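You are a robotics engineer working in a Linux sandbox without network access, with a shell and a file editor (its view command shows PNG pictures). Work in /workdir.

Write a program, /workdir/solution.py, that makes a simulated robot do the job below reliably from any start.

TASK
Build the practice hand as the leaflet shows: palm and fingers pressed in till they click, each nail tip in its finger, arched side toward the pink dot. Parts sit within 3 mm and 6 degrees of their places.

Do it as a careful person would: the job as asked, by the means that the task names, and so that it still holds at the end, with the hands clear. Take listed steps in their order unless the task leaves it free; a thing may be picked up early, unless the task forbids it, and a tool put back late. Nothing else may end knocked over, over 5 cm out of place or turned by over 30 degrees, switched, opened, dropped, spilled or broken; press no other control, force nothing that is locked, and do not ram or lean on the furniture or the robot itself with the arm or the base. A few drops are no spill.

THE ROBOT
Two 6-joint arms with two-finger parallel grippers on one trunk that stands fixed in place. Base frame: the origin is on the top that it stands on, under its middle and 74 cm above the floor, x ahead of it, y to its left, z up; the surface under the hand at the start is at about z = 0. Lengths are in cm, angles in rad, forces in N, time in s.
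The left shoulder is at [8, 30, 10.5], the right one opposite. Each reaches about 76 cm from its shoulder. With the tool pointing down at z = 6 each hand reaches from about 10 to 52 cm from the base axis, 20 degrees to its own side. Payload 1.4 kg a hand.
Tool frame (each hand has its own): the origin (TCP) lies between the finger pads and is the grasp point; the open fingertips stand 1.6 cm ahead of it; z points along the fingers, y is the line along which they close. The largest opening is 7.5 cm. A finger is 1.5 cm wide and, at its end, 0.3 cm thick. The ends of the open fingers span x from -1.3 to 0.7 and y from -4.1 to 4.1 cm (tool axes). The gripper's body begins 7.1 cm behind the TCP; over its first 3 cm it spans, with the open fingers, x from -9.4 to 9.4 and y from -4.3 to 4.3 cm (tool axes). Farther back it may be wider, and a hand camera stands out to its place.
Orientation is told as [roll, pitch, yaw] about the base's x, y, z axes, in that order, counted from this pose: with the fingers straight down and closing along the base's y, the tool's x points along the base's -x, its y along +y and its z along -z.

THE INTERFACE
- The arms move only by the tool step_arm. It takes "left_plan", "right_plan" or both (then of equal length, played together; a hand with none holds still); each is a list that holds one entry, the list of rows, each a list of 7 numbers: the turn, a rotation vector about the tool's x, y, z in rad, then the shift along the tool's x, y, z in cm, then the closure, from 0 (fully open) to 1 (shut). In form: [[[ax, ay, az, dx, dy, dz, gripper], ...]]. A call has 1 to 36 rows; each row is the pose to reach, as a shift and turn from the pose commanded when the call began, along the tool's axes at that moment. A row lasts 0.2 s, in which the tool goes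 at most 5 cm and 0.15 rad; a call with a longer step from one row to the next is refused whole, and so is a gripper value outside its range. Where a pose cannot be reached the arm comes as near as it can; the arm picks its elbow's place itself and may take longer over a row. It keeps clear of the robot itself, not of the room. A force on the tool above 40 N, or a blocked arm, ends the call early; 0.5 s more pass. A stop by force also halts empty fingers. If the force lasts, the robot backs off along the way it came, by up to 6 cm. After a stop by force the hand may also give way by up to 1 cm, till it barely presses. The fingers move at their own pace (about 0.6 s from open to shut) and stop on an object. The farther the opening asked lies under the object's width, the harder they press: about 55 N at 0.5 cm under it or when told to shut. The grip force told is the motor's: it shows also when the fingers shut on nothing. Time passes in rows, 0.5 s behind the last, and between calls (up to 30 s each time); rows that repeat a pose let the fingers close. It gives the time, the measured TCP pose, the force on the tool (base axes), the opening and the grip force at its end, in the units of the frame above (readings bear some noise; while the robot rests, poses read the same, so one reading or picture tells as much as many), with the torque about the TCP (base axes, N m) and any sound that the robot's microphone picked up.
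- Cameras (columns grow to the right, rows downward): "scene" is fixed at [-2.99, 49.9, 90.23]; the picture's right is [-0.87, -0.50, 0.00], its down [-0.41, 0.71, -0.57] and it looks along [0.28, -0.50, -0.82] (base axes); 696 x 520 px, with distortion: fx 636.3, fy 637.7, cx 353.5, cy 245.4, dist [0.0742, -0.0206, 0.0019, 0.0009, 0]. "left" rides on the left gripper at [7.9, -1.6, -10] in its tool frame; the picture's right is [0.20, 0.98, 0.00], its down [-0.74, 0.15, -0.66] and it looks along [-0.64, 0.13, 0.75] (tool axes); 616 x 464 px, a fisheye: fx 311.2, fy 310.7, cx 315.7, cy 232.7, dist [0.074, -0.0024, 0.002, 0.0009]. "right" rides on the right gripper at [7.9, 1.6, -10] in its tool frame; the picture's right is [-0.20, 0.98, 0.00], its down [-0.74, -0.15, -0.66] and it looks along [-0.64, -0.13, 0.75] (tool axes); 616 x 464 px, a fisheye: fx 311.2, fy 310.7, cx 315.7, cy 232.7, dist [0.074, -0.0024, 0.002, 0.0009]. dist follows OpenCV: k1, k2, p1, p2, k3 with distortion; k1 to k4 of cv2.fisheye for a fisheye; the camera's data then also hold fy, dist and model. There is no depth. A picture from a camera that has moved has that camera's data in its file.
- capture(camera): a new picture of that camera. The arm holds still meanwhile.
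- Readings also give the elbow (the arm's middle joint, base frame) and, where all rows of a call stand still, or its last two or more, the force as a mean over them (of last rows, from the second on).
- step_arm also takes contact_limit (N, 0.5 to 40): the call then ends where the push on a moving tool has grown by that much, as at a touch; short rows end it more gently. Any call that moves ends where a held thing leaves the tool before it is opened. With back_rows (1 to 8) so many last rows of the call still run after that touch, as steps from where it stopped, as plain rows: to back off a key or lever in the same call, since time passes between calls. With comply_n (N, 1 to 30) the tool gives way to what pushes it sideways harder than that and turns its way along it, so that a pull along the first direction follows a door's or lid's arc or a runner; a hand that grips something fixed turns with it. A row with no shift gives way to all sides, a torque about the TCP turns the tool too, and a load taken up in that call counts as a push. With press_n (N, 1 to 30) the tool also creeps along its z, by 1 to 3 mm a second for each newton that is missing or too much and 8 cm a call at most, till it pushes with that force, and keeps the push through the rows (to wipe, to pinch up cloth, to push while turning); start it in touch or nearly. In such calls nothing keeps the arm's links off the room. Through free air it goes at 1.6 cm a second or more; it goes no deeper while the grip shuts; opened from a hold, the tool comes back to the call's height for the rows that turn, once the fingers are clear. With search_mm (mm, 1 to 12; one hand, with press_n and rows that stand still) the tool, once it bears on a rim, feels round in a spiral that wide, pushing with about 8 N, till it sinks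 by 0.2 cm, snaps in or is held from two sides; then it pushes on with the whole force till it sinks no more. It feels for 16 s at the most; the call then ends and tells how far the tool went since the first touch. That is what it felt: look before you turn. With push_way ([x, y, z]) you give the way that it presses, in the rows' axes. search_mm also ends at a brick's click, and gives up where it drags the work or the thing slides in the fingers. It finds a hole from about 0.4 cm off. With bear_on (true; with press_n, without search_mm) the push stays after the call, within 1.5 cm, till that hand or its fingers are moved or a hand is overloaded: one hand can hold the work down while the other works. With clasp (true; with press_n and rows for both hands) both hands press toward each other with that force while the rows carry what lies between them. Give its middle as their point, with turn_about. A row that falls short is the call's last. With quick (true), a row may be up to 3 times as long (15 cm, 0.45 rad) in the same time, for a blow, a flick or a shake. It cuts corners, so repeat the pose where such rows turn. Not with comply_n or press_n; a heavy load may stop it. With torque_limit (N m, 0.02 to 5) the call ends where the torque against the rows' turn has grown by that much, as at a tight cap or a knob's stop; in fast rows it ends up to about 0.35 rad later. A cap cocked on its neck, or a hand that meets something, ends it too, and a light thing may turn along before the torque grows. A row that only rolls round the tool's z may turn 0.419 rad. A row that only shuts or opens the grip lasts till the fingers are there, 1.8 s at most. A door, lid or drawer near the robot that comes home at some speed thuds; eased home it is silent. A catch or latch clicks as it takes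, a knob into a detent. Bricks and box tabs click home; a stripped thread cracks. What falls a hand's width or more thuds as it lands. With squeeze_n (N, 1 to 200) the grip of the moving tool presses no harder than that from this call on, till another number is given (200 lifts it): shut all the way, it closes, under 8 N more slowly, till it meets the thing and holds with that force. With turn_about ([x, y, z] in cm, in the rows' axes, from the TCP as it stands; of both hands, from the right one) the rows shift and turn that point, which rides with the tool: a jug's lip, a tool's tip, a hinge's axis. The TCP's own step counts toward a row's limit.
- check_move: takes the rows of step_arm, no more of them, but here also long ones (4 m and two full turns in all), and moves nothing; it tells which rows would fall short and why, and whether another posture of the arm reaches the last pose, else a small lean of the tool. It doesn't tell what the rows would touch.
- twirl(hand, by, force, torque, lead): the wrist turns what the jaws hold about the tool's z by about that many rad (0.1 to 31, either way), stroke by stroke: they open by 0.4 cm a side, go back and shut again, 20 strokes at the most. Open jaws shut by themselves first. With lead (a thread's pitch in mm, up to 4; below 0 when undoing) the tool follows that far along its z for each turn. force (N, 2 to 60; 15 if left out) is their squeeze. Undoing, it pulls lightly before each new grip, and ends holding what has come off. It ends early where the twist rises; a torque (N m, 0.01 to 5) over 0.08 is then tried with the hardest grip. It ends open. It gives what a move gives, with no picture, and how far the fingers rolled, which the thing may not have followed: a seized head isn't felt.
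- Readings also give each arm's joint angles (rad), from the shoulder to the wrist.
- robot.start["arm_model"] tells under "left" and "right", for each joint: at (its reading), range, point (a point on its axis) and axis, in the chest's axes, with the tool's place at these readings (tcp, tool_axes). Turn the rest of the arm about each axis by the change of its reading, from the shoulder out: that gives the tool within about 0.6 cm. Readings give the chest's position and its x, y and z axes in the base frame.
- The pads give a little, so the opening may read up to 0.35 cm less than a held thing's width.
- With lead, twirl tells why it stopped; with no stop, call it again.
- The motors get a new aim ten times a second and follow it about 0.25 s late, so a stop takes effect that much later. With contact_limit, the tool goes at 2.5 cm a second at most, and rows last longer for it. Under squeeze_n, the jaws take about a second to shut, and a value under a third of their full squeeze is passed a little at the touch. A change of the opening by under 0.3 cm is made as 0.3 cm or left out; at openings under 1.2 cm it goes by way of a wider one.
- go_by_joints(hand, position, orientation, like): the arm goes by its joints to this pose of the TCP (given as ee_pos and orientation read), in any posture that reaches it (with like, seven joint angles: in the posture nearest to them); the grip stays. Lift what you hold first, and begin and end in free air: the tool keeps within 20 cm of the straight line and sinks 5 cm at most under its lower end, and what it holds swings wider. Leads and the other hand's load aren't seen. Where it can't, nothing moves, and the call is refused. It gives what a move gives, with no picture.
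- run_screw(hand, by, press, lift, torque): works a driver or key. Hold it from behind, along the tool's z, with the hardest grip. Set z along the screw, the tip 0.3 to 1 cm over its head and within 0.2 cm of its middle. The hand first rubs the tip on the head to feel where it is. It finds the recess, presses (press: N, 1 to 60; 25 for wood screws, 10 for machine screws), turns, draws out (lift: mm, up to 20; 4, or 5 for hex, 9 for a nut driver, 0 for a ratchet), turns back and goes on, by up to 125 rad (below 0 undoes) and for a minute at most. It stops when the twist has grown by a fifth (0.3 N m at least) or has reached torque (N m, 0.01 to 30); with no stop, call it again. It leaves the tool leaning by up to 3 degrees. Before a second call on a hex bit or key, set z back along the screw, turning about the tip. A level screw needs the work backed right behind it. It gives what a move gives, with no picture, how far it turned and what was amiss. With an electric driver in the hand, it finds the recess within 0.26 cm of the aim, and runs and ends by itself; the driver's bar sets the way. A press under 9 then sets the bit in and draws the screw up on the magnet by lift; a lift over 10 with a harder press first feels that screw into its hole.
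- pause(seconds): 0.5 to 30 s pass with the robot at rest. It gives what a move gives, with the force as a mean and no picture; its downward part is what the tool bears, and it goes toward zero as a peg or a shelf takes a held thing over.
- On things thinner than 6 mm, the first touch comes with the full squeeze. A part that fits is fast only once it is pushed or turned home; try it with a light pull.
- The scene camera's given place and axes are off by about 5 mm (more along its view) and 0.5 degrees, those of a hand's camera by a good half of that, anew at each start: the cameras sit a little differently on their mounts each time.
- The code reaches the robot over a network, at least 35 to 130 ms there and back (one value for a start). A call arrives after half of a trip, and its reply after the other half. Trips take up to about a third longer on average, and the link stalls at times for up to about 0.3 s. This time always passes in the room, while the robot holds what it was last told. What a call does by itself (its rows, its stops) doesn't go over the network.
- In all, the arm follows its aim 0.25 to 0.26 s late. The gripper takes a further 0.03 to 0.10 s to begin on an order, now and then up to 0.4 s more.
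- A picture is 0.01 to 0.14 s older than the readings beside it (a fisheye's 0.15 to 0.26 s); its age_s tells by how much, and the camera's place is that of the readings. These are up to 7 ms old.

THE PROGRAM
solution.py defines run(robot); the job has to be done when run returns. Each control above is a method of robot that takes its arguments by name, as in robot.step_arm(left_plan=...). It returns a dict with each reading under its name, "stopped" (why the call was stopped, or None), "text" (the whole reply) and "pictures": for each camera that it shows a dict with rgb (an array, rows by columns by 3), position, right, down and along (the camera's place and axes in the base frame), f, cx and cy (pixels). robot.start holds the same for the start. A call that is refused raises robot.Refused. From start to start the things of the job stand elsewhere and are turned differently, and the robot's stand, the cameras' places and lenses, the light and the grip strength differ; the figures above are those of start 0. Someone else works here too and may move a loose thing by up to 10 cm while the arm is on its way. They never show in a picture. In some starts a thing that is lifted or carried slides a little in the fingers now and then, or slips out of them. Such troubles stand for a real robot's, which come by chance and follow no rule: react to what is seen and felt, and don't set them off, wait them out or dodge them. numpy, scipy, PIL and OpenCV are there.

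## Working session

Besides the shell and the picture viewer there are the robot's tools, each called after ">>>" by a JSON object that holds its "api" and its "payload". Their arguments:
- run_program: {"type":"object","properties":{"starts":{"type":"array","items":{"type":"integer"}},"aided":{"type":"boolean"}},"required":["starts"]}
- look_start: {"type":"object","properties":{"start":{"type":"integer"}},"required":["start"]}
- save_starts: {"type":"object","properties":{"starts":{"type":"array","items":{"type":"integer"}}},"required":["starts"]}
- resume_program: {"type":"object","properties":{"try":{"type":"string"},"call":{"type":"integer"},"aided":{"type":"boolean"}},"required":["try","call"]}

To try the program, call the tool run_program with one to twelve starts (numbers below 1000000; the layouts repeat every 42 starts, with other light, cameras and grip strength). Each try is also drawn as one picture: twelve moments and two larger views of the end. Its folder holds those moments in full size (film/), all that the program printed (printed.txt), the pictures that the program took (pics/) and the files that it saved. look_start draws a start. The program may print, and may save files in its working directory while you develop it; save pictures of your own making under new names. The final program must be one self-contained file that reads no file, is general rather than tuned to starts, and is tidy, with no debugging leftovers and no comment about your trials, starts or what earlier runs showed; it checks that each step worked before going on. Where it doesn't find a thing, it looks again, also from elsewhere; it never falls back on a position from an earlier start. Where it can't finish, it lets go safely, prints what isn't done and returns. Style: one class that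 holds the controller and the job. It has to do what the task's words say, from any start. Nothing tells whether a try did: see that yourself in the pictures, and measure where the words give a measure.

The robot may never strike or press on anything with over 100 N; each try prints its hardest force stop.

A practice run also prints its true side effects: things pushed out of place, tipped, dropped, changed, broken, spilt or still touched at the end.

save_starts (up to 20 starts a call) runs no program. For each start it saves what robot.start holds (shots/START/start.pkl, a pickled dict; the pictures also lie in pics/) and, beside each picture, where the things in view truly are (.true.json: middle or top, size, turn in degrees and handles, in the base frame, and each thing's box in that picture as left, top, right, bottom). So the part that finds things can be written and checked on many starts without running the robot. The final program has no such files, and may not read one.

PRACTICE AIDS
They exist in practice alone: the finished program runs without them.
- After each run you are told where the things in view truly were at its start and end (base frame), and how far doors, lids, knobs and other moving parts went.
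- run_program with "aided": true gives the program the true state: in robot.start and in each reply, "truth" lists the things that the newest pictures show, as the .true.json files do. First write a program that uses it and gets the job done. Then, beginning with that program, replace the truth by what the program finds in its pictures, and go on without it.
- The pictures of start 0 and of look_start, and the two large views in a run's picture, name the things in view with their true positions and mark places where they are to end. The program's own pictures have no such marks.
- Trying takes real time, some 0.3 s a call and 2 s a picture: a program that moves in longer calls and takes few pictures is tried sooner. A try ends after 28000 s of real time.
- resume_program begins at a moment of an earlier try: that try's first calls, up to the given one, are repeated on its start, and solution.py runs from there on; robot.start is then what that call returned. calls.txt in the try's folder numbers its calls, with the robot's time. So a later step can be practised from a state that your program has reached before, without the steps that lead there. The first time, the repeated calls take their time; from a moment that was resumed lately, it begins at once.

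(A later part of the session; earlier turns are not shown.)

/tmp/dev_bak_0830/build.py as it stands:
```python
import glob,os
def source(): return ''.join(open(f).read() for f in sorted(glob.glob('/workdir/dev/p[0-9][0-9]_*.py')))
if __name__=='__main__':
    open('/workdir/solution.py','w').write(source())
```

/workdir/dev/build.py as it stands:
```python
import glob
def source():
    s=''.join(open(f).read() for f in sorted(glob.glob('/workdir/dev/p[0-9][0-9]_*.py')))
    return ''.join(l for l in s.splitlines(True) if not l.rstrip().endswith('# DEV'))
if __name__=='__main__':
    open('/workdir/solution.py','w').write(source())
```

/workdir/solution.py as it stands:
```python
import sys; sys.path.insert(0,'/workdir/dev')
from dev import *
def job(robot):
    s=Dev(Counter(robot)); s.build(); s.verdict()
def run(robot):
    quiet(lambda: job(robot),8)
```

>>> {"api": "run_program", "payload": {"starts": [427,435,436,443,454,433,446,449,430,431,425,458], "aided": true}}

```text
start 427: the program ran to its end; ended at 1623 s after 825 calls; force stops 0; side effects: none; picture: runs/052_start427/film.png
truly, at the start (base frame, cm): wrist cuff middle [22.6, 14.6, 0.5], turned -112.0 degrees; wrist piece middle [15.8, 24.2, 1.5], turned -80.0 degrees; yellow nail tip middle [27.3, 1.9, 2.2], turned -87.0 degrees; purple nail tip middle [27.9, -11.7, 2.2], turned -87.0 degrees; teal nail tip middle [27.4, -1.5, 2.2], turned -87.0 degrees; blue nail tip middle [27.7, -8.3, 2.2], turned -87.0 degrees; red nail tip middle [27.6, -4.9, 2.2], turned -87.0 degrees; palm middle [33.9, 39.3, 1.7], turned -149.0 degrees; long finger middle [43.8, -20.7, 5.3], turned -67.0 degrees; medium finger middle [39.0, -9.1, 4.8], turned -67.0 degrees; medium finger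 middle [42.2, -16.8, 4.8], turned -67.0 degrees; short finger middle [44.3, 3.8, 0.9], turned -111.0 degrees; thumb middle [15.9, -6.8, 0.9], turned -129.0 degrees; hand stand middle [36.0, 15.0, 3.8], turned -90.0 degrees; finger rack middle [40.6, -12.9, 0.9], turned -67.0 degrees; tip rack middle [27.6, -4.9, 0.7], turned -87.0 degrees
truly, at the end (base frame, cm): wrist cuff middle [36.0, 15.0, 1.9], turned -89.0 degrees; wrist piece middle [36.0, 15.0, 3.9], turned 91.0 degrees; yellow nail tip middle [35.7, 16.1, 21.1], turned -90.0 degrees; purple nail tip middle [35.8, 18.3, 20.0], turned -89.0 degrees; teal nail tip middle [35.7, 14.0, 20.0], turned -91.0 degrees; blue nail tip middle [35.7, 11.7, 18.5], turned -90.0 degrees; palm middle [36.0, 16.3, 9.4], turned -90.0 degrees; long finger middle [36.0, 16.1, 16.9], turned -90.0 degrees; medium finger middle [36.0, 18.3, 16.4], turned -89.0 degrees; medium finger middle [36.0, 13.9, 16.4], turned -91.0 degrees; short finger middle [36.0, 11.7, 15.6], turned -90.0 degrees; hand stand middle [36.0, 15.0, 3.8], turned -90.0 degrees
The hand is built.
ODD

start 435: the program ran to its end; ended at 1778 s after 834 calls; force stops 0; side effects: none; picture: runs/052_start435/film.png
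truly, at the start (base frame, cm): wrist cuff middle [28.3, 30.0, 0.5], turned -157.0 degrees; wrist piece middle [23.1, 12.9, 1.5], turned -176.0 degrees; yellow nail tip middle [30.9, -0.6, 2.2], turned -90.0 degrees; purple nail tip middle [31.0, -14.2, 2.2], turned -90.0 degrees; teal nail tip middle [30.9, -4.0, 2.2], turned -90.0 degrees; blue nail tip middle [31.0, -10.8, 2.2], turned -90.0 degrees; red nail tip middle [31.0, -7.4, 2.2], turned -90.0 degrees; palm middle [40.8, 46.0, 1.7], turned -144.0 degrees; long finger middle [43.7, -17.4, 5.3], turned -70.0 degrees; medium finger middle [39.4, -5.5, 4.8], turned -70.0 degrees; medium finger middle [42.3, -13.4, 4.8], turned -70.0 degrees; short finger middle [20.4, 4.0, 0.9], turned 94.0 degrees; thumb middle [25.3, -22.0, 0.9], turned 77.0 degrees; hand stand middle [36.0, 15.0, 3.8], turned -90.0 degrees; finger rack middle [40.8, -9.5, 0.9], turned -70.0 degrees; practice hand leaflet middle [62.6, -19.7, 13.3], turned -77.0 degrees
truly, at the end (base frame, cm): wrist cuff middle [36.0, 14.9, 1.9], turned 92.0 degrees; wrist piece middle [36.0, 14.9, 3.9], turned 91.0 degrees; yellow nail tip middle [35.7, 16.0, 21.1], turned -90.0 degrees; purple nail tip middle [35.7, 18.2, 20.0], turned -87.0 degrees; teal nail tip middle [35.8, 13.8, 20.0], turned -90.0 degrees; blue nail tip middle [35.8, 11.6, 18.5], turned -89.0 degrees; red nail tip middle [35.6, 22.0, 14.7], turned -88.0 degrees; palm middle [36.0, 16.2, 9.4], turned -89.0 degrees; long finger middle [36.0, 16.0, 16.9], turned -90.0 degrees; medium finger middle [36.0, 18.2, 16.4], turned -87.0 degrees; medium finger middle [36.1, 13.8, 16.4], turned -90.0 degrees; short finger middle [36.1, 11.6, 15.6], turned -89.0 degrees; thumb middle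 [35.9, 21.4, 11.8], turned -88.0 degrees; hand stand middle [36.0, 14.9, 3.8], turned -89.0 degrees
The hand is built.
ODD

start 436: the program ran to its end; ended at 1940 s after 951 calls; force stops 0; side effects: none; picture: runs/052_start436/film.png
truly, at the start (base frame, cm): wrist cuff middle [22.7, 21.3, 0.5], turned 14.0 degrees; wrist piece middle [33.2, 34.9, 1.5], turned -65.0 degrees; palm middle [44.9, 29.9, 1.7], turned -78.0 degrees; long finger middle [45.6, -12.4, 5.3], turned -69.0 degrees; medium finger middle [41.1, -0.6, 4.8], turned -69.0 degrees; medium finger middle [44.1, -8.5, 4.8], turned -69.0 degrees; short finger middle [45.9, -24.5, 0.9], turned 118.0 degrees; thumb middle [24.4, -16.0, 0.9], turned 97.0 degrees; hand stand middle [36.0, 15.0, 3.8], turned -90.0 degrees; finger rack middle [42.6, -4.5, 0.9], turned -69.0 degrees; tip rack middle [22.8, 1.9, 0.7], turned -76.0 degrees; practice hand leaflet middle [65.1, -0.2, 13.3], turned -89.0 degrees
truly, at the end (base frame, cm): wrist cuff middle [36.0, 15.2, 1.9], turned -91.0 degrees; wrist piece middle [36.0, 15.2, 3.9], turned -91.0 degrees; yellow nail tip middle [35.8, 16.3, 21.1], turned -93.0 degrees; purple nail tip middle [35.9, 18.5, 20.0], turned -96.0 degrees; teal nail tip middle [35.7, 14.1, 20.0], turned -92.0 degrees; blue nail tip middle [35.7, 11.9, 18.5], turned -92.0 degrees; red nail tip middle [36.0, 22.3, 14.7], turned -91.0 degrees; palm middle [36.1, 16.5, 9.4], turned -92.0 degrees; long finger middle [36.1, 16.3, 16.9], turned -93.0 degrees; medium finger middle [36.2, 18.5, 16.4], turned -95.0 degrees; medium finger middle [36.0, 14.1, 16.4], turned -92.0 degrees; short finger middle [35.9, 11.9, 15.6], turned -92.0 degrees; thumb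 middle [36.3, 21.7, 11.8], turned -91.0 degrees
short finger: the jaws don't get to the short finger
The hand is built.
ODD pur:0,-0,1/-4/0

start 443: the program ran to its end; ended at 1834 s after 911 calls; force stops 0; side effects: none; picture: runs/052_start443/film.png
truly, at the start (base frame, cm): wrist cuff middle [41.9, 31.3, 0.5], turned -15.0 degrees; wrist piece middle [24.6, 18.8, 1.5], turned -26.0 degrees; yellow nail tip middle [25.4, 3.2, 2.2], turned -121.0 degrees; purple nail tip middle [18.5, -8.5, 2.2], turned -121.0 degrees; teal nail tip middle [23.7, 0.3, 2.2], turned -121.0 degrees; blue nail tip middle [20.3, -5.5, 2.2], turned -121.0 degrees; red nail tip middle [22.0, -2.6, 2.2], turned -121.0 degrees; palm middle [44.6, 45.2, 1.7], turned -112.0 degrees; long finger middle [40.8, -18.3, 5.3], turned -80.0 degrees; medium finger middle [38.7, -5.9, 4.8], turned -80.0 degrees; medium finger middle [40.1, -14.2, 4.8], turned -80.0 degrees; short finger middle [35.2, 7.0, 0.9], turned 89.0 degrees; thumb middle [31.8, -22.7, 0.9], turned -176.0 degrees; hand stand middle [36.0, 15.0, 3.8], turned -90.0 degrees; finger rack middle [39.4, -10.0, 0.9], turned -80.0 degrees; practice hand leaflet middle [64.5, -9.2, 13.3], turned -109.0 degrees
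truly, at the end (base frame, cm): wrist cuff middle [36.1, 15.0, 1.9], turned -89.0 degrees; wrist piece middle [36.0, 15.0, 3.9], turned -89.0 degrees; yellow nail tip middle [35.7, 16.1, 21.1], turned -89.0 degrees; purple nail tip middle [35.7, 18.3, 20.0], turned -90.0 degrees; teal nail tip middle [35.8, 13.9, 20.0], turned -90.0 degrees; blue nail tip middle [35.8, 11.7, 18.5], turned -90.0 degrees; red nail tip middle [35.7, 22.1, 14.7], turned -88.0 degrees; palm middle [36.0, 16.3, 9.4], turned -89.0 degrees; long finger middle [36.0, 16.1, 16.9], turned -89.0 degrees; medium finger middle [36.0, 18.3, 16.4], turned -90.0 degrees; medium finger middle [36.0, 13.9, 16.4], turned -90.0 degrees; short finger middle [36.1, 11.7, 15.6], turned -90.0 degrees; thumb middle [36.0, 21.6, 11.8], turned -88.0 degrees; hand stand middle [36.0, 15.0, 3.8], turned -90.0 degrees
palm: the palm slipped out of the left hand
The hand is built.
ODD

start 454: the program ran to its end; ended at 2000 s after 944 calls; force stops 0; side effects: none; picture: runs/052_start454/film.png
truly, at the start (base frame, cm): wrist cuff middle [22.4, 18.6, 0.5], turned 14.0 degrees; wrist piece middle [28.4, 52.2, 1.5], turned -63.0 degrees; yellow nail tip middle [26.2, -1.0, 2.2], turned -98.0 degrees; purple nail tip middle [24.4, -14.5, 2.2], turned -98.0 degrees; teal nail tip middle [25.7, -4.3, 2.2], turned -98.0 degrees; blue nail tip middle [24.8, -11.1, 2.2], turned -98.0 degrees; red nail tip middle [25.3, -7.7, 2.2], turned -98.0 degrees; palm middle [23.9, 31.8, 1.7], turned -45.0 degrees; long finger middle [41.3, -13.8, 5.3], turned -89.0 degrees; medium finger middle [41.1, -1.2, 4.8], turned -89.0 degrees; medium finger middle [41.2, -9.6, 4.8], turned -89.0 degrees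; short finger middle [54.3, -0.9, 0.9], turned -57.0 degrees; thumb middle [54.2, 7.7, 0.9], turned -96.0 degrees; hand stand middle [36.0, 15.0, 3.8], turned -90.0 degrees; finger rack middle [41.2, -5.4, 0.9], turned -89.0 degrees; tip rack middle [25.3, -7.7, 0.7], turned -98.0 degrees
truly, at the end (base frame, cm): wrist cuff middle [36.1, 15.3, 1.9], turned -93.0 degrees; wrist piece middle [36.1, 15.3, 3.9], turned 88.0 degrees; yellow nail tip middle [35.8, 16.4, 21.1], turned -93.0 degrees; purple nail tip middle [36.0, 18.6, 20.0], turned -94.0 degrees; teal nail tip middle [35.7, 14.2, 20.0], turned -93.0 degrees; blue nail tip middle [35.6, 12.1, 18.5], turned -94.0 degrees; red nail tip middle [36.1, 22.4, 14.7], turned -92.0 degrees; palm middle [36.1, 16.6, 9.4], turned -93.0 degrees; long finger middle [36.1, 16.4, 16.9], turned -93.0 degrees; medium finger middle [36.2, 18.6, 16.4], turned -94.0 degrees; medium finger middle [36.0, 14.2, 16.4], turned -93.0 degrees; short finger middle [35.9, 12.0, 15.6], turned -94.0 degrees; thumb middle [36.4, 21.8, 11.8], turned -92.0 degrees; hand stand middle [36.1, 15.3, 3.8], turned -93.0 degrees
thumb: no room for the right arm
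thumb: the jaws didn't close on the thumb
thumb: the thumb isn't where it was
The hand is built.
ODD

start 433: the program ran to its end; ended at 2078 s after 1057 calls; force stops 0; side effects: none; picture: runs/052_start433/film.png
truly, at the start (base frame, cm): wrist cuff middle [48.3, 33.2, 0.5], turned 93.0 degrees; wrist piece middle [31.2, 45.7, 1.5], turned 27.0 degrees; yellow nail tip middle [34.7, 3.4, 2.2], turned -99.0 degrees; purple nail tip middle [32.5, -10.0, 2.2], turned -99.0 degrees; teal nail tip middle [34.2, 0.1, 2.2], turned -99.0 degrees; blue nail tip middle [33.1, -6.6, 2.2], turned -99.0 degrees; red nail tip middle [33.6, -3.3, 2.2], turned -99.0 degrees; palm middle [15.4, 49.2, 1.7], turned -139.0 degrees; long finger middle [41.4, -6.9, 5.3], turned -103.0 degrees; medium finger middle [44.2, 5.3, 4.8], turned -103.0 degrees; medium finger middle [42.3, -2.9, 4.8], turned -103.0 degrees; short finger middle [15.3, 5.0, 0.9], turned -47.0 degrees; thumb middle [49.2, 20.1, 0.9], turned -171.0 degrees; hand stand middle [36.0, 25.0, 3.8], turned -90.0 degrees; tip rack middle [33.6, -3.3, 0.7], turned -99.0 degrees; finger rack middle [43.3, 1.2, 0.9], turned -103.0 degrees
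truly, at the end (base frame, cm): wrist cuff middle [36.1, 24.6, 1.9], turned -86.0 degrees; wrist piece middle [36.1, 24.6, 3.9], turned -86.0 degrees; yellow nail tip middle [35.8, 25.7, 21.1], turned -87.0 degrees; purple nail tip middle [35.6, 27.9, 20.0], turned -87.0 degrees; teal nail tip middle [35.9, 23.5, 20.0], turned -86.0 degrees; blue nail tip middle [36.0, 21.3, 18.5], turned -86.0 degrees; red nail tip middle [35.4, 31.7, 14.7], turned -86.0 degrees; palm middle [36.0, 25.9, 9.4], turned -87.0 degrees; long finger middle [36.1, 25.7, 16.9], turned -87.0 degrees; medium finger middle [35.9, 27.9, 16.4], turned -87.0 degrees; medium finger middle [36.2, 23.5, 16.4], turned -86.0 degrees; short finger middle [36.3, 21.3, 15.6], turned -86.0 degrees; thumb middle [35.7, 31.1, 11.8], turned -86.0 degrees; hand stand middle [36.1, 24.6, 3.8], turned -86.0 degrees
The hand is built.
ODD

start 446: the program ran to its end; ended at 2192 s after 1006 calls; force stops 0; side effects: none; picture: runs/052_start446/film.png
truly, at the start (base frame, cm): wrist cuff middle [41.9, 24.6, 0.5], turned 111.0 degrees; wrist piece middle [30.4, -5.8, 1.5], turned -25.0 degrees; yellow nail tip middle [22.2, -8.0, 2.2], turned -112.0 degrees; purple nail tip middle [17.2, -20.6, 2.2], turned -112.0 degrees; teal nail tip middle [21.0, -11.1, 2.2], turned -112.0 degrees; blue nail tip middle [18.5, -17.4, 2.2], turned -112.0 degrees; red nail tip middle [19.7, -14.3, 2.2], turned -112.0 degrees; palm middle [51.1, 12.1, 1.7], turned 32.0 degrees; long finger middle [43.7, -27.7, 5.3], turned -88.0 degrees; medium finger middle [43.4, -15.1, 4.8], turned -88.0 degrees; medium finger middle [43.6, -23.5, 4.8], turned -88.0 degrees; short finger middle [29.9,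 -29.0, 0.9], turned -26.0 degrees; thumb middle [49.8, -3.3, 0.9], turned 108.0 degrees; finger rack middle [43.5, -19.3, 0.9], turned -88.0 degrees; hand stand middle [36.0, 5.0, 3.8], turned -90.0 degrees; tip rack middle [19.7, -14.3, 0.7], turned -112.0 degrees
truly, at the end (base frame, cm): wrist cuff middle [36.0, 5.0, 1.9], turned 91.0 degrees; wrist piece middle [36.0, 5.0, 3.9], turned -89.0 degrees; yellow nail tip middle [35.7, 6.1, 21.1], turned -90.0 degrees; purple nail tip middle [35.7, 8.2, 20.0], turned -89.0 degrees; teal nail tip middle [35.7, 3.9, 20.0], turned -90.0 degrees; blue nail tip middle [35.8, 1.7, 18.5], turned -89.0 degrees; red nail tip middle [35.7, 12.1, 14.7], turned -90.0 degrees; palm middle [36.0, 6.3, 9.4], turned -90.0 degrees; long finger middle [36.0, 6.1, 16.9], turned -90.0 degrees; medium finger middle [36.0, 8.3, 16.4], turned -89.0 degrees; medium finger middle [36.0, 3.9, 16.4], turned -90.0 degrees; short finger middle [36.0, 1.7, 15.6], turned -89.0 degrees; finger rack middle [43.5, -19.3, 0.9], turned -89.0 degrees
teal nail: the teal nail doesn't show in its place
The hand is built.
ODD

start 449: the program ran to its end; ended at 1988 s after 958 calls; force stops 0; side effects: none; picture: runs/052_start449/film.png
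truly, at the start (base frame, cm): wrist cuff middle [57.4, 27.7, 0.5], turned -34.0 degrees; wrist piece middle [36.1, 19.3, 1.5], turned -143.0 degrees; yellow nail tip middle [28.0, -9.0, 2.2], turned -121.0 degrees; teal nail tip middle [26.3, -12.0, 2.2], turned -121.0 degrees; blue nail tip middle [22.9, -17.8, 2.2], turned -121.0 degrees; palm middle [32.5, 36.7, 1.7], turned -119.0 degrees; long finger middle [37.8, -27.0, 5.3], turned -92.0 degrees; medium finger middle [38.3, -14.5, 4.8], turned -92.0 degrees; medium finger middle [38.0, -22.8, 4.8], turned -92.0 degrees; short finger middle [47.7, -14.4, 0.9], turned -42.0 degrees; thumb middle [23.9, 2.7, 0.9], turned 18.0 degrees; finger rack middle [38.1, -18.7, 0.9], turned -92.0 degrees; tip rack middle [24.6, -14.9, 0.7], turned -121.0 degrees; hand stand middle [36.0, 5.0, 3.8], turned -90.0 degrees; practice hand leaflet middle [67.3, -27.4, 13.3], turned -97.0 degrees
truly, at the end (base frame, cm): wrist cuff middle [36.0, 5.0, 1.9], turned -88.0 degrees; wrist piece middle [36.0, 5.0, 3.9], turned 91.0 degrees; yellow nail tip middle [35.7, 6.1, 21.1], turned -90.0 degrees; purple nail tip middle [35.8, 8.3, 20.0], turned -88.0 degrees; teal nail tip middle [35.7, 3.9, 20.0], turned -90.0 degrees; blue nail tip middle [35.7, 1.7, 18.5], turned -90.0 degrees; red nail tip middle [35.7, 12.1, 14.7], turned -89.0 degrees; palm middle [36.0, 6.3, 9.4], turned -90.0 degrees; long finger middle [36.0, 6.1, 16.9], turned -90.0 degrees; medium finger middle [36.0, 8.3, 16.4], turned -88.0 degrees; medium finger middle [36.0, 3.9, 16.4], turned -90.0 degrees; short finger middle [36.0, 1.7, 15.6], turned -90.0 degrees; thumb middle [36.0, 11.5, 11.8], turned -89.0 degrees; finger rack middle [38.1, -18.7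, 0.9], turned -92.0 degrees; tip rack middle [24.7, -14.9, 0.7], turned -119.0 degrees
The hand is built.
ODD

start 430: the program ran to its end; ended at 1811 s after 904 calls; force stops 0; side effects: none; picture: runs/052_start430/film.png
truly, at the start (base frame, cm): wrist cuff middle [24.3, 0.5, 0.5], turned 170.0 degrees; wrist piece middle [29.8, 19.2, 1.5], turned -89.0 degrees; yellow nail tip middle [32.4, -23.8, 2.2], turned -81.0 degrees; purple nail tip middle [34.5, -37.3, 2.2], turned -81.0 degrees; teal nail tip middle [32.9, -27.2, 2.2], turned -81.0 degrees; blue nail tip middle [34.0, -33.9, 2.2], turned -81.0 degrees; red nail tip middle [33.4, -30.6, 2.2], turned -81.0 degrees; palm middle [55.1, 16.0, 1.7], turned -37.0 degrees; long finger middle [48.8, -37.4, 5.3], turned -77.0 degrees; medium finger middle [45.9, -25.2, 4.8], turned -77.0 degrees; medium finger middle [47.9, -33.4, 4.8], turned -77.0 degrees; short finger middle [22.0, -19.0, 0.9], turned -98.0 degrees; thumb middle [44.9, -5.4, 0.9], turned -17.0 degrees; tip rack middle [33.4, -30.6, 0.7], turned -81.0 degrees; finger rack middle [46.9, -29.3, 0.9], turned -77.0 degrees; hand stand middle [36.0, -10.0, 3.8], turned -90.0 degrees
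truly, at the end (base frame, cm): wrist cuff middle [36.0, -10.0, 1.9], turned -91.0 degrees; wrist piece middle [36.0, -10.0, 3.9], turned -89.0 degrees; yellow nail tip middle [35.7, -8.9, 21.1], turned -91.0 degrees; purple nail tip middle [35.7, -6.7, 20.0], turned -90.0 degrees; teal nail tip middle [35.7, -11.1, 20.0], turned -90.0 degrees; blue nail tip middle [35.8, -13.3, 18.5], turned -90.0 degrees; red nail tip middle [35.7, -2.9, 14.7], turned -89.0 degrees; palm middle [36.0, -8.7, 9.4], turned -90.0 degrees; long finger middle [36.0, -8.9, 16.9], turned -91.0 degrees; medium finger middle [36.0, -6.7, 16.4], turned -90.0 degrees; medium finger middle [36.0, -11.1, 16.4], turned -90.0 degrees; short finger middle [36.0, -13.3, 15.6], turned -90.0 degrees; thumb middle [36.0, -3.5, 11.8], turned -89.0 degrees; tip rack middle [33.3, -30.6, 0.7], turned -80.0 degrees; finger rack middle [46.9, -29.3, 0.9], turned -76.0 degrees
The hand is built.
ODD

start 431: the program ran to its end; ended at 1911 s after 951 calls; force stops 0; side effects: none; picture: runs/052_start431/film.png
truly, at the start (base frame, cm): wrist cuff middle [14.8, -17.6, 0.5], turned -54.0 degrees; wrist piece middle [14.6, -5.0, 1.5], turned -153.0 degrees; yellow nail tip middle [26.1, -23.6, 2.2], turned -95.0 degrees; purple nail tip middle [24.8, -37.2, 2.2], turned -95.0 degrees; teal nail tip middle [25.7, -27.0, 2.2], turned -95.0 degrees; blue nail tip middle [25.1, -33.8, 2.2], turned -95.0 degrees; red nail tip middle [25.4, -30.4, 2.2], turned -95.0 degrees; palm middle [42.7, 3.9, 1.7], turned 1.0 degrees; long finger middle [33.3, -43.3, 5.3], turned -88.0 degrees; medium finger middle [32.8, -30.7, 4.8], turned -88.0 degrees; medium finger middle [33.1, -39.1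, 4.8], turned -88.0 degrees; short finger middle [19.2, -45.4, 0.9], turned 125.0 degrees; thumb middle [44.1, -24.8, 0.9], turned 17.0 degrees; finger rack middle [33.0, -34.9, 0.9], turned -88.0 degrees; tip rack middle [25.4, -30.4, 0.7], turned -95.0 degrees; practice hand leaflet middle [60.8, -29.5, 13.3], turned -90.0 degrees
truly, at the end (base frame, cm): wrist cuff middle [31.0, -10.0, 1.9], turned -90.0 degrees; wrist piece middle [31.0, -10.0, 3.9], turned -90.0 degrees; yellow nail tip middle [30.7, -8.9, 21.1], turned -91.0 degrees; purple nail tip middle [30.7, -6.7, 20.0], turned -90.0 degrees; teal nail tip middle [30.7, -11.1, 20.0], turned -90.0 degrees; blue nail tip middle [30.7, -13.3, 18.5], turned -90.0 degrees; red nail tip middle [30.7, -2.9, 14.7], turned -90.0 degrees; palm middle [31.0, -8.7, 9.4], turned -90.0 degrees; long finger middle [31.0, -8.9, 16.9], turned -91.0 degrees; medium finger middle [31.0, -6.7, 16.4], turned -90.0 degrees; medium finger middle [31.0, -11.1, 16.4], turned -90.0 degrees; short finger middle [31.0, -13.3, 15.6], turned -90.0 degrees; thumb middle [31.0, -3.4, 11.8], turned -90.0 degrees; finger rack middle [33.0, -34.9, 0.9], turned -88.0 degrees; tip rack middle [25.4, -30.4, 0.7], turned -95.0 degrees; practice hand leaflet middle [60.8, -29.5, 13.3], turned -90.0 degrees
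The hand is built.
ODD

start 425: the program ran to its end; ended at 2243 s after 1036 calls; force stops 0; side effects: none; picture: runs/052_start425/film.png
truly, at the start (base frame, cm): wrist cuff middle [4.1, 11.6, 0.5], turned 76.0 degrees; wrist piece middle [10.9, -7.1, 1.5], turned -6.0 degrees; yellow nail tip middle [36.3, -20.6, 2.2], turned -19.0 degrees; purple nail tip middle [49.2, -25.0, 2.2], turned -19.0 degrees; teal nail tip middle [39.5, -21.7, 2.2], turned -19.0 degrees; blue nail tip middle [46.0, -23.9, 2.2], turned -19.0 degrees; red nail tip middle [42.7, -22.8, 2.2], turned -19.0 degrees; palm middle [14.7, 7.4, 1.7], turned 30.0 degrees; long finger middle [53.4, -19.5, 5.3], turned -52.0 degrees; medium finger middle [45.6, -9.6, 4.8], turned -52.0 degrees; medium finger middle [50.8, -16.2, 4.8], turned -52.0 degrees; short finger middle [61.7, -12.8, 0.9], turned 105.0 degrees; thumb middle [46.6, 6.7, 0.9], turned -142.0 degrees; tip rack middle [42.7, -22.8, 0.7], turned -19.0 degrees; finger rack middle [48.2, -12.9, 0.9], turned -52.0 degrees; hand stand middle [29.0, 0.7, 3.8], turned -45.0 degrees
truly, at the end (base frame, cm): wrist cuff middle [29.0, 0.7, 1.9], turned -44.0 degrees; wrist piece middle [29.0, 0.7, 3.9], turned -45.0 degrees; yellow nail tip middle [28.1, 1.3, 21.1], turned -46.0 degrees; purple nail tip middle [26.5, 2.9, 20.0], turned -46.0 degrees; teal nail tip middle [29.6, -0.2, 20.0], turned -45.0 degrees; blue nail tip middle [31.1, -1.8, 18.5], turned -45.0 degrees; red nail tip middle [23.8, 5.5, 14.7], turned -45.0 degrees; palm middle [28.1, 1.7, 9.4], turned -45.0 degrees; long finger middle [28.2, 1.5, 16.9], turned -46.0 degrees; medium finger middle [26.7, 3.1, 16.4], turned -46.0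 degrees; medium finger middle [29.8, -0.1, 16.4], turned -45.0 degrees; short finger middle [31.3, -1.6, 15.6], turned -45.0 degrees; thumb middle [24.4, 5.4, 11.8], turned -45.0 degrees; tip rack middle [42.9, -22.8, 0.7], turned -18.0 degrees
The hand is built.
ODD

start 458: the program ran to its end; ended at 2814 s after 1199 calls; force stops 0; side effects: none; picture: runs/052_start458/film.png
truly, at the start (base frame, cm): wrist cuff middle [8.2, 12.8, 0.5], turned 118.0 degrees; wrist piece middle [18.9, 24.3, 1.5], turned 149.0 degrees; yellow nail tip middle [14.3, -9.7, 2.2], turned -96.0 degrees; purple nail tip middle [13.0, -23.2, 2.2], turned -96.0 degrees; teal nail tip middle [14.0, -13.1, 2.2], turned -96.0 degrees; blue nail tip middle [13.3, -19.9, 2.2], turned -96.0 degrees; red nail tip middle [13.6, -16.5, 2.2], turned -96.0 degrees; palm middle [34.3, 31.1, 1.7], turned -15.0 degrees; long finger middle [31.1, -31.6, 5.3], turned -90.0 degrees; medium finger middle [31.0, -19.0, 4.8], turned -90.0 degrees; medium finger middle [31.0, -27.4, 4.8], turned -90.0 degrees; short finger middle [9.8, -3.7, 0.9], turned -123.0 degrees; thumb middle [27.7, -11.7, 1.0], turned 135.0 degrees; practice hand leaflet middle [54.6, -28.6, 13.3], turned -81.0 degrees; finger rack middle [31.0, -23.2, 0.9], turned -90.0 degrees; tip rack middle [13.6, -16.5, 0.7], turned -96.0 degrees
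truly, at the end (base frame, cm): wrist cuff middle [26.0, 0.0, 1.9], turned 90.0 degrees; wrist piece middle [26.0, 0.0, 3.9], turned -90.0 degrees; yellow nail tip middle [25.7, 1.1, 21.1], turned -90.0 degrees; purple nail tip middle [25.7, 3.3, 20.0], turned -91.0 degrees; teal nail tip middle [25.7, -1.1, 20.0], turned -91.0 degrees; blue nail tip middle [7.8, -18.9, 0.2], turned 101.0 degrees; red nail tip middle [25.8, 7.1, 14.7], turned -91.0 degrees; palm middle [26.0, 1.3, 9.4], turned -90.0 degrees; long finger middle [26.0, 1.1, 16.9], turned -90.0 degrees; medium finger middle [26.0, 3.3, 16.4], turned -91.0 degrees; medium finger middle [26.0, -1.1, 16.4], turned -91.0 degrees; short finger middle [26.0, -3.3, 15.6], turned -90.0 degrees; thumb middle [26.0, 6.5, 11.8], turned -91.0 degrees; practice hand leaflet middle [54.6, -28.6, 13.3], turned -81.0 degrees; finger rack middle [31.0, -23.2, 0.9], turned -89.0 degrees
blue nail: no way to take the blue nail
blue nail: no way to take the blue nail
blue nail: no way to take the blue nail
blue nail: no way to take the blue nail
blue nail: no way to take the blue nail
the blue nail couldn't be put in its place
Not done: blue nail
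ODD blu:156,-179,-182/-169/90
```

```bash
cd /workdir/dev; python build.py; cat seg.sh; grep -n "blue nail" ../runs/052_start458/log.txt | head -20; W=170 ./seg.sh 052_start458 "teal nail" 70
```

```text
#!/bin/bash
# seg.sh run_startK from_checkpoint [lines]
sed -E 's/ [lr]:[a-z ]{3,4}[0-9]+\/[0-9]+//g' /workdir/runs/$1/log.txt | awk -v a="== checkpoint $2" 'index($0,a)==1{f=1} f' | sed -E 's/ +/ /g; s/close_in miss/ci/; s/ strain / s/' | awk '{ if ($1=="look" || $1=="ci") printf "%s;", $0; else print $0 }' | head -${3:-60} | cut -c1-${W:-260}
570:pick blue nail right 20.1 tool z [ 0.  0. -1.] y [-1.  0.  0.]
577:blue nail: the jaws didn't close on the blue nail
596:blue nail: no way to take the blue nail
600:blue nail: no way to take the blue nail
604:blue nail: no way to take the blue nail
609:blue nail: no way to take the blue nail
613:blue nail: no way to take the blue nail
617:blue nail: no way to take the blue nail
622:blue nail: no way to take the blue nail
623:== checkpoint blue nail: call 1161 t=2612
624:   TRUE blue nail 156,-179,-182/-169/90 stand [26.0, 0.0] -90.0
628:blue nail: no way to take the blue nail
632:blue nail: no way to take the blue nail
636:blue nail: no way to take the blue nail
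641:blue nail: no way to take the blue nail
645:blue nail: no way to take the blue nail
649:blue nail: no way to take the blue nail
654:blue nail: no way to take the blue nail
658:blue nail: no way to take the blue nail
659:== checkpoint blue nail: call 1197 t=2800
== checkpoint teal nail: call 816 t=1763
 TRUE teal nail 0,0,1/-1/0 stand [26.0, 0.0] -90.0
pick purple nail right 23.8 tool z [ 0. -0.174 -0.985] y [-1. 0. 0.]
 look 172 tip ra q0.84 try0 s14; way 183 139
 ci 2.2 [0.102 0.246 0.528]; ci 0 [-1.09 -0.443 -0.325]; grasp width 0.91 1.0
 look 173 tip ra q0.84 try0 s21; look 174 tip ra q0.80 tryj0.00 s35; look 175 tip ra q0.84 tryj0.55 s5; jam [330. 364.]
purple nail: the purple nail jams in its rack
 search 176 tip r+2.4/81,2.4/81
 look 177 tip ra q0.83 try0 s2; look 178 tip ra q0.82 try0 s6; way 191 146
pick purple nail right 24.5 tool z [ 0. -0.643 -0.766] y [-1. 0. 0.]
 look 179 tip ra q0.73 try0 s8; way 133 112
 lean 0.49 0.51
 ci 2.2 [-0.185 1.134 -0.232]; ci 0 [0.114 0.202 0.88 ]; grasp width 0.0 1.0
purple nail: the jaws didn't close on the purple nail
 search 180 tip r+2.5/80,2.5/80
 look 181 tip ra q0.83 try0 s1; look 182 tip ra q0.82 try8 s5; way 125 145
 lean 0.17 0.65
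pick purple nail right 25.9 tool z [ 0. -0.5 -0.866] y [-1. 0. 0.]
 look 183 tip ra q0.84 try0 s1; way 178 149
 lean 0.48 0.51
 ci 2.2 [-0.374 0.877 0.077]; ! 867 step_arm None {'right hand out of reach, approached as far as the arm can': "row 18 (row 18: the arm would meet the robot's body; shor
 ci 0 [-0.379 -0.408 -6.427];purple nail: the jaws don't get to the purple nail
 search 184 tip r+2.5/81,2.5/81
 look 185 tip ra q0.83 try0 s0; look 186 tip ra q0.84 try0 s4; way 217 167
pick purple nail right 27.5 tool z [ 0. -0.766 -0.643] y [-1. 0. 0.]
 look 187 tip ra q0.64 try8 s2; way 97 72
 lean 0.55 0.56
 ci 2.2 [-1.242 0.355 0.553]; ! 884 step_arm None {'right hand out of reach, approached as far as the arm can': "row 18 (row 18: the arm would meet the robot's body; shor
 ci 0 [-0.149 0.181 -4.811]; ! 887 step_arm None {'right hand out of reach, approached as far as the arm can': "row 17 (row 17: the arm would meet the robot's body; short
 ci 0 [-0.149 -0.217 -4.842]; ! 890 step_arm None {'right hand out of reach, approached as far as the arm can': "row 16 (row 16: the arm would meet the robot's body; shor
 ci 0 [ 0.049 0.31 -5.318];purple nail: the jaws don't get to the purple nail
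 search 188 tip r+2.5/82,2.5/82
 look 189 tip ra q0.83 try0 s0; look 190 tip ra q0.84 try0 s5; way 220 179
pick purple nail right 29.8 tool z [ 0. -0.342 -0.94 ] y [-1. 0. 0.]
 look 191 tip ra q0.84 try0 s3; way 164 140
 lean 0.52 0.52
 ci 2.2 [-0.897 0.065 -0.177]; ! 907 step_arm None {'right hand out of reach, approached as far as the arm can': "row 16 (row 16: the arm would meet the robot's body; sho
 ci 0 [ 0.361 0.305 -10.413];purple nail: the jaws don't get to the purple nail
 look 192 stand q0.78 try0 s9; search 193 tip r+2.4/80,2.4/80
 look 194 tip ra q0.83 try0 s1; look 195 tip ra q0.85 try0 s2; way 223 176
pick purple nail right 32.7 tool z [ 0. -0.342 -0.94 ] y [-1. 0. 0.]
 look 196 tip ra q0.83 try0 s3; way 163 139
 lean 0.51 0.53
 ci 2.2 [-0.732 -0.268 -0.618]; ci 0 [ 0.031 0.057 -0.406]; grasp width 0.94 1.0
 look 197 tip ra q0.84 try0 s8; look 198 tip ra q0.84 tryj0.00 s19; look 199 tip ra q0.83 tryj0.55 s10; jam [327. 329.]
 look 200 purple q0.63 try0 s5;held inf 8.5
 look 201 purple q0.51 try11 s0; look 202 purple q0.63 try8 s6; ci 2.2 [ 0.285 -2.391 0.019]; ! 953 step_arm stopped in row 14 (right hand): the held thing left the tool;
purple nail: the purple nail slipped out of the right hand
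 search 203 
 search 204 purpl+1.9/69,1.9/69
 search 205 purpl+1.9/66,1.9/65
 look 206 purple q0.64 try3 s1; arch [0.64 0.67 0.56 0.5 ] -> [ 0. 0.03 -0.08 -0.14]
purple nail: the purple nail is the other way round
 search 207 finge+2.6/85,2.6/85
 look 208 finger q0.85 try0 s2;shove right 18.2 [-1.123 8.373 0. ] ( -7.9 -1.2 -65.6| 0.0 -5.5 0.1)
 look 209 purple q0.62 try8 s3; arch [0.62 0.58 0.52 0.5 ] -> [ 0. -0.07 -0.27 -0.23]
 ci 2.2 [-0.197 -0.163 -0.456]; ci 0 [ 0.076 -0.32 -0.438]; search 210 purpl+2.4/75,2.4/76
 look 211 purple q0.75 try0 s0; arch [0.75 0.74 0.58 0.62] -> [ 0. -0.02 -0.18 -0.13]
pick purple nail left 11.7 tool z [0.208 0.978 0. ] y [ 0. 0. -1.]
 look 212 purple q0.77 try0 s3; arch [0.78 0.78 0.57 0.57] -> [ 0. -0.02 -0.39 -0.34]
 ci 2.2 [-1.5 -0.967 -1.415]; ci 0 [ 1.879 0.219 -1.025]; grasp width 3.43 3.52
 look 213 purple q0.74 try0 s3; arch [0.77 0.77 0.5 0.5 ] -> [ 0. -0.02 -0.66 -0.61]
held inf 9.7
 look 214 purple q0.65 try0 s1; arch [0.68 0.68 0.47 0.47] -> [ 0. -0.02 -0.87 -0.82]
 look 215 purple q0.65 try0 s2; arch [0.66 0.73 0.5 0.58] -> [ 0. 0.05 -1.03 -0.91]
purple nail: the purple nail is the other way round
held inf 9.7
 look 216 purple q0.76 try0 s12; arch [0.77 0.77 0.48 0.48] -> [ 0. -0.05 -1.25 -1.37]
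 look 217 purple q0.74 try0 s5; arch [0.75 0.67 0.46 0.48] -> [ 0. -0.14 -1.55 -1.65]
 ci 2.2 [-1.551 1.078 0.387]; ci 0 [ 1.295 0.383 -0.833]; ci 0 [-0.177 -0.262 0.421]; grasp width 1.08 1.2
```

```bash
cd /workdir/dev; sed -n 560,600p ../runs/052_start458/log.txt | sed -E 's/ [lr]:[a-z ]{3,4}[0-9]+\/[0-9]+//g' | cut -c1-150; grep -h -E "^pick .* nail|tip 0\.[01][1-9]|nail:" ../runs/052_start458/log.txt | head -8 | cut -c1-100; echo; for d in ../runs/052_start*; do echo -n "$(basename $d): "; awk '/^   tip /{t=$2; n=0} /^   peck/{n++} /^   down/{if(t!=""){ if (t>0) printf "%s/%d ", t, n; t=""}}' $d/log.txt; echo; done; awk 'length>120' ../solution.py | wc -l; awk 'length>130' ../solution.py | wc -l; wc -l ../solution.py
```

```text
   arch [0.7  0.63 0.56 0.53] -> [ 0.   -1.28 -2.37 -3.06]
   close_in miss 2.2 [-0.574  0.352  0.107]
   close_in miss 0 [ 0.182 -0.138 -1.51 ]
   tamp 0.3 [-1.918  1.088  0.202]
   tamp -0.15 [-0.01   0.535  1.028]
      look 228 purple q0.72 try0 strain 12
   released ( -0.2   0.3  -0.1|-0.5 -0.2 -0.0) []
   arch [0.73 0.57 0.69 0.54] -> [ 0.   -1.44 -2.41 -3.24]
== checkpoint purple nail: call 1093 t=2392
   TRUE purple nail 0,0,1/-1/0 stand [26.0, 0.0] -90.0
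pick blue nail right 20.1 tool z [ 0.  0. -1.] y [-1.  0.  0.]
      look 229 tip ra q0.85 try1 strain 16
   way 214 210
   lean 0.01 0.16
   close_in miss 2.2 [-0.313  0.351 -0.51 ]
   close_in miss 0 [-0.42  -0.929  0.617]
   grasp width 0.0 1.0
blue nail: the jaws didn't close on the blue nail
      search 230 tip r+2.5/83,2.4/83
      look 231 tip ra q0.85 try0 strain 0
      look 232 tip ra q0.85 try0 strain 2
   way 206 203
   lean 0.03 0.11
      search 233 tip r-1.0/5,0.9/4
      search 234 tip r+2.5/82,2.4/82
      search 235 tip r+2.5/83,1.3/23
      look 236 tip ra q0.85 try0 strain 0
      look 237 tip ra q0.85 try0 strain 1
   way 194 195
   lean 0.04 0.11
      search 238 blue +2.1/72,2.1/72
      search 239 blue +2.0/75,2.0/75
      look 240 blue n q0.76 try0 strain 0
   arch [0.75 0.75 0.61 0.61] -> [ 0.    0.   -0.14 -0.14]
      search 241 tip r+2.5/84,2.5/84
      look 242 tip ra q0.84 try0 strain 1
blue nail: no way to take the blue nail
      search 243 blue +2.0/73,2.0/73
      look 244 blue n q0.74 try0 strain 0
   arch [0.74 0.74 0.56 0.56] -> [ 0.    0.   -0.18 -0.18]
blue nail: no way to take the blue nail
pick red nail left 1.0 tool z [ 0.423  0.    -0.906] y [0. 1. 0.]
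== checkpoint red nail: call 688 t=1475
pick yellow nail left 1.1 tool z [ 0.574  0.    -0.819] y [0. 1. 0.]
== checkpoint yellow nail: call 755 t=1624
pick teal nail left 1.9 tool z [ 0.423  0.    -0.906] y [0. 1. 0.]
== checkpoint teal nail: call 816 t=1763
pick purple nail right 23.8 tool z [ 0.    -0.174 -0.985] y [-1.  0.  0.]
purple nail: the purple nail jams in its rack

052_start425: 
052_start427: 0.12/2 0.12/2 
052_start430: 0.12/2 0.12/2 0.12/2 
052_start431: 0.12/2 
052_start433: 0.06/2 0.06/2 
052_start435: 0.12/2 0.12/3 
052_start436: 0.06/2 
052_start443: 0.06/2 0.12/2 0.12/2 
052_start446: 0.06/2 0.12/2 
052_start449: 0.06/3 
052_start454: 0.12/4 0.12/2 
052_start458: 
51
10
2561 ../solution.py
```

```bash
cd /workdir/dev; for f in p[0-9][0-9]_*.py; do awk -v f=$f 'length>120 && !/# DEV$/ {print f":"NR":"$0}' $f; done
```

```text
p22_space.py:42:                                        (-0.9, -2.65, 0.08, 0.72, 2), (-1.4, -3.1, 0.1, 0.85, 4), (-2.1, -3.7, 0.15, 1.1, 2),
p22_space.py:43:                                        (-2.8, -4.3, 0.2, 1.4, 4), (-4.4, -5.8, 0.25, 2.1, 4), (-6.4, -8.8, 0.3, 2.8, 4)):
p22_space.py:63:    centres = ([upper + (elbow - upper) * t for t in (0, 0.2, 0.4, 0.6, 0.8, 1)] + [fork - 3.2 * side, fork + 3.2 * side]
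p22_space.py:107:FIXTURES = [*KEEP_OUT, prism((100, 10, 100), (40, -63, 50)), prism((10, 100, 100), (88, 0, 50))]  # and the work's bounds
p22_space.py:138:        seeds = np.array([q for q, _ in min(trees, key=len)]) if attempt > 4 else np.vstack([likely, ends, ends.mean(0)])
p25_parts.py:34:    """Ways to bring shut jaws just over the origin of `face`, with a level edge of theirs that runs about along its y."""
p25_parts.py:98:                *[patch(rect(0.477, 0.374, z + 0.01, x), SKIN) for x, z in ((-6, 4.2), (-3.3, 8), (-1.1, 8), (1.1, 8), (3.3, 8))],
p25_parts.py:107:        holds += grips((-4.364, 0, 4.79), inward, (across, -across), [tilt], 6.85, 1.0, 0.4, 0.7, 1.2 * np.cos(np.radians(tilt)))
p25_parts.py:119:    levels = ((0, 0.8), (0.017, 0.925), (0.22, 0.868), (0.44, 0.888), (0.555, 0.928), (0.68, 0.876), (0.85, 0.895), (1, 0.875))
p25_parts.py:133:    holds += grips((bow(1), 0, 1), bent @ Z, around @ bent.T, (-90, -75, -60, -45, 45, 60, 75, 90), 1.8, 1.5, 1.0, cost=0.8)
p25_parts.py:145:    rings = [np.vstack([np.c_[half * u, arch * u * u - 0.16, z + 0 * u], np.c_[half * u, arch * u * u - 0.14, z + 0 * u][::-1]])
p25_parts.py:146:             for z, half, arch in ((0, 0.595, 0.3), (1.6, 0.585, 0.3), (2.3, 0.54, 0.3), (2.9, 0.465, 0.28), (3.52, 0.36, 0.23))]
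p25_parts.py:154:        holds += grips((0, 0, 1.76), side * Y, (Z, -Z), (-12, 0, 12), 3.52, 1.0, reach=0.08, cost=1.0, squeeze=15, flat=True)
p25_parts.py:197:RACKED = {**{name + " finger": ("finger rack", shift(x, 0, 1.8)) for name, x in (("index", -4.2), ("ring", 4.2), ("middle", 8.4))},
p50_control.py:66:                               last=OPEN_TABLE, merit=0.0, ways=None, pointing=np.zeros(3), sure=False, may_have_rolled=False, fell=False,
p50_control.py:104:                if self.is_rack(rack) and distance(placed(rack.kind.prisms, self.where(rack))[0], T[:3, 3] * [1, 1, 0]) < 7]
p50_control.py:252:        read = carried(fk(arm.name, q), np.vstack([jaw_balls(max(openings or [arm.opening]))[::5], gripper_balls(arm.name)]))
p50_control.py:253:        return np.min([gap_to_table(balls), gap_to_prisms(balls, self.obstacles(arm, ignore), 3.0), gap_to_balls(balls, partner, 3.0),
p50_control.py:324:            if part is not None and (arm.opening < EMPTY or ("left the tool" in stopped and f"({arm.name} " in stopped)):
p50_control.py:346:        costs = np.max([norm(steps[:, :3]) / 4.2, norm(steps[:, 3:]) / 0.125, abs(np.diff(way, axis=0)).max(1) / 0.16], 0)
p55_look.py:43:        k = k[self.room(arm, q[k], partner=None if partner is None else np.vstack(partner)) > 2.5][:150] if len(k) else k
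p55_look.py:98:        stories = [story(0.03 * doubt, 0), story(doubt, 0.015), story(doubt, 0.03, 0.25), None, story(doubt, 0.03, astray=0.008),
p55_look.py:105:            start[body.slot] += self.rng.multivariate_normal(np.zeros(6), (told or best.story).doubt) * (told.scatter if told else 0.2)
p55_look.py:156:        """Weighs up, look by look, which way round a nail is that has lain loose; its arch shows from an end or in its seat."""
p57_find.py:7:        balls = [self.arm_balls(arm, arm.q)[:JAW_BALLS if arm.name == pic["name"] else None] for arm in self.arms.values()]
p57_find.py:58:            tried += [(score, shift(0, 0, level) @ T, False) for score, T in candidates(signs, thing.kind, eye - level * Z)]
p57_find.py:78:        pixels = project(pic, app(inv(self.where(self.cameras[pic["name"]])) @ poses, oval(0.5, 0.9, 1.37, 0, -4.42, 8)))
p57_find.py:98:        maps = [self.flattened(pic, near, support) for support in [None] + self.supports() * any(t.fell for t in things)]
p57_find.py:100:            if last is not None and (near is None or self.hidden(pic, app(last, thing.kind.balls[:, :3]), near)[1].mean() > 0.3):
p57_find.py:160:        spots = sorted(np.stack(grid([14.0, 34, 54], [-36.0, -12, 12, 36], [0]), -1), key=lambda spot: norm(spot - first))
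p57_find.py:162:        for spot, radius, far in views + [(spot, 10, 26) for spot in spots] + views + [(spot, 10, 22) for spot in spots]:
p57_find.py:180:        pic = self.look_at(app(thing.T, thing.kind.balls[:, :3]), (near, near + 8 + 3 * (attempt + by_its_end)), (0.6, 1.4),
p57_find.py:268:        self.hunt([thing for thing in self.things.values() if thing.parent is None and thing.name != "leaflet"], stand.T[:3, 3])
p60_plan.py:23:            costs[k] = np.where(gaps > 0.02, 0.04 / np.maximum(leeway(q[k]).min(-1), 0.016) + care / (abs(gaps) + 0.06), np.inf)
p60_plan.py:26:            costs += 1.5 * np.exp(-norm(apart[..., :3, 3]) ** 2 / 25 - 5 * (3 - np.trace(apart[..., :3, :3], 0, -2, -1))).max(-1)
p60_plan.py:59:            cost = self.passing_costs(arm, tools, holds, [part], 0.25) + 0.8 * np.arccos(np.clip(-held[:, 2, 2], -1, 1)) ** 2
p60_plan.py:73:        tools = np.stack([tools @ shift(0, 0, -4), shift(*1.3 * face[:3, 2]) @ tools, shift(*-HOVER * face[:3, 2]) @ tools], 1)
p60_plan.py:83:        rests = rests[self.rng.integers(len(rests), size=count)] @ pose(rz(self.rng.uniform(-np.pi, np.pi, count) * part.kind.rolls))
p60_plan.py:85:        places = pose(rz(self.rng.uniform(-np.pi, np.pi, count)) @ rexp(slants), self.rng.uniform([18, -35, 0], [48, 35, 0], (count, 3)))
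p60_plan.py:91:        costs = self.passing_costs(arm, tools, [hold] * count, [part]) + np.where(clear > 2 + 3 * slant, -0.2 * clear, np.inf)
p60_plan.py:163:            give, take = (self.joints_for(arm, places[:, None] @ hold.T @ back) for arm, hold in ((giver, given), (taker, taken)))
p60_plan.py:176:        a, b = self.arm_balls(giver, give[k, 0])[:, JAW_BALLS:, None], self.arm_balls(taker, take[k, 0])[:, None, -LINK_BALLS:]
p60_plan.py:177:        c, d = self.arm_balls(taker, take[k, 0])[:, JAW_BALLS:, None], self.arm_balls(giver, give[k, 0])[:, None, -LINK_BALLS:]
p60_plan.py:182:                       gap_to_prisms(np.c_[places[k, :3, 3], np.full(len(k), 8.0)][:, None], self.obstacles(giver, [part]))], 0)
p60_plan.py:199:            slide = (size ** 2 * step + lever * (lever * step).sum(1)[:, None]) / (size ** 2 + norm(lever)[:, None] ** 2)
p60_plan.py:230:                                             hold=holds[costs[hand].argmin()], stroke=stroke + 1.8 * unit(stroke), after=poses[-1]))
p70_hands.py:36:                if norm(miss) < near and abs(miss @ tool()[2, :3]) < 0.7 * near or norm(miss) > 3 or blocked and norm(miss[:2]) < 0.3:
p70_hands.py:68:        return into @ np.diag(np.square([0.15 * slide, 0.08, 0.15 * slide, 0.045 * twisted, 0.09 * pivot, 0.045 * twisted])) @ into.T
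p70_hands.py:186:        merit += 100 * np.minimum(margin(ends[0] - runs) - 0.02, 0) + 8 * np.minimum(self.room(arm, ends[0] - runs) - 0.4, 0)
p70_hands.py:286:        way = self.joints_for(arm, np.array([tool(place.depth + 2.3, 1.5), tool(place.depth), tool(0), tool(0) @ shift(0, 0, -4)]))
p70_hands.py:372:        """Presses with shut jaws on the top of a part that stands in its seat, or on the front of a nail that is down."""
```

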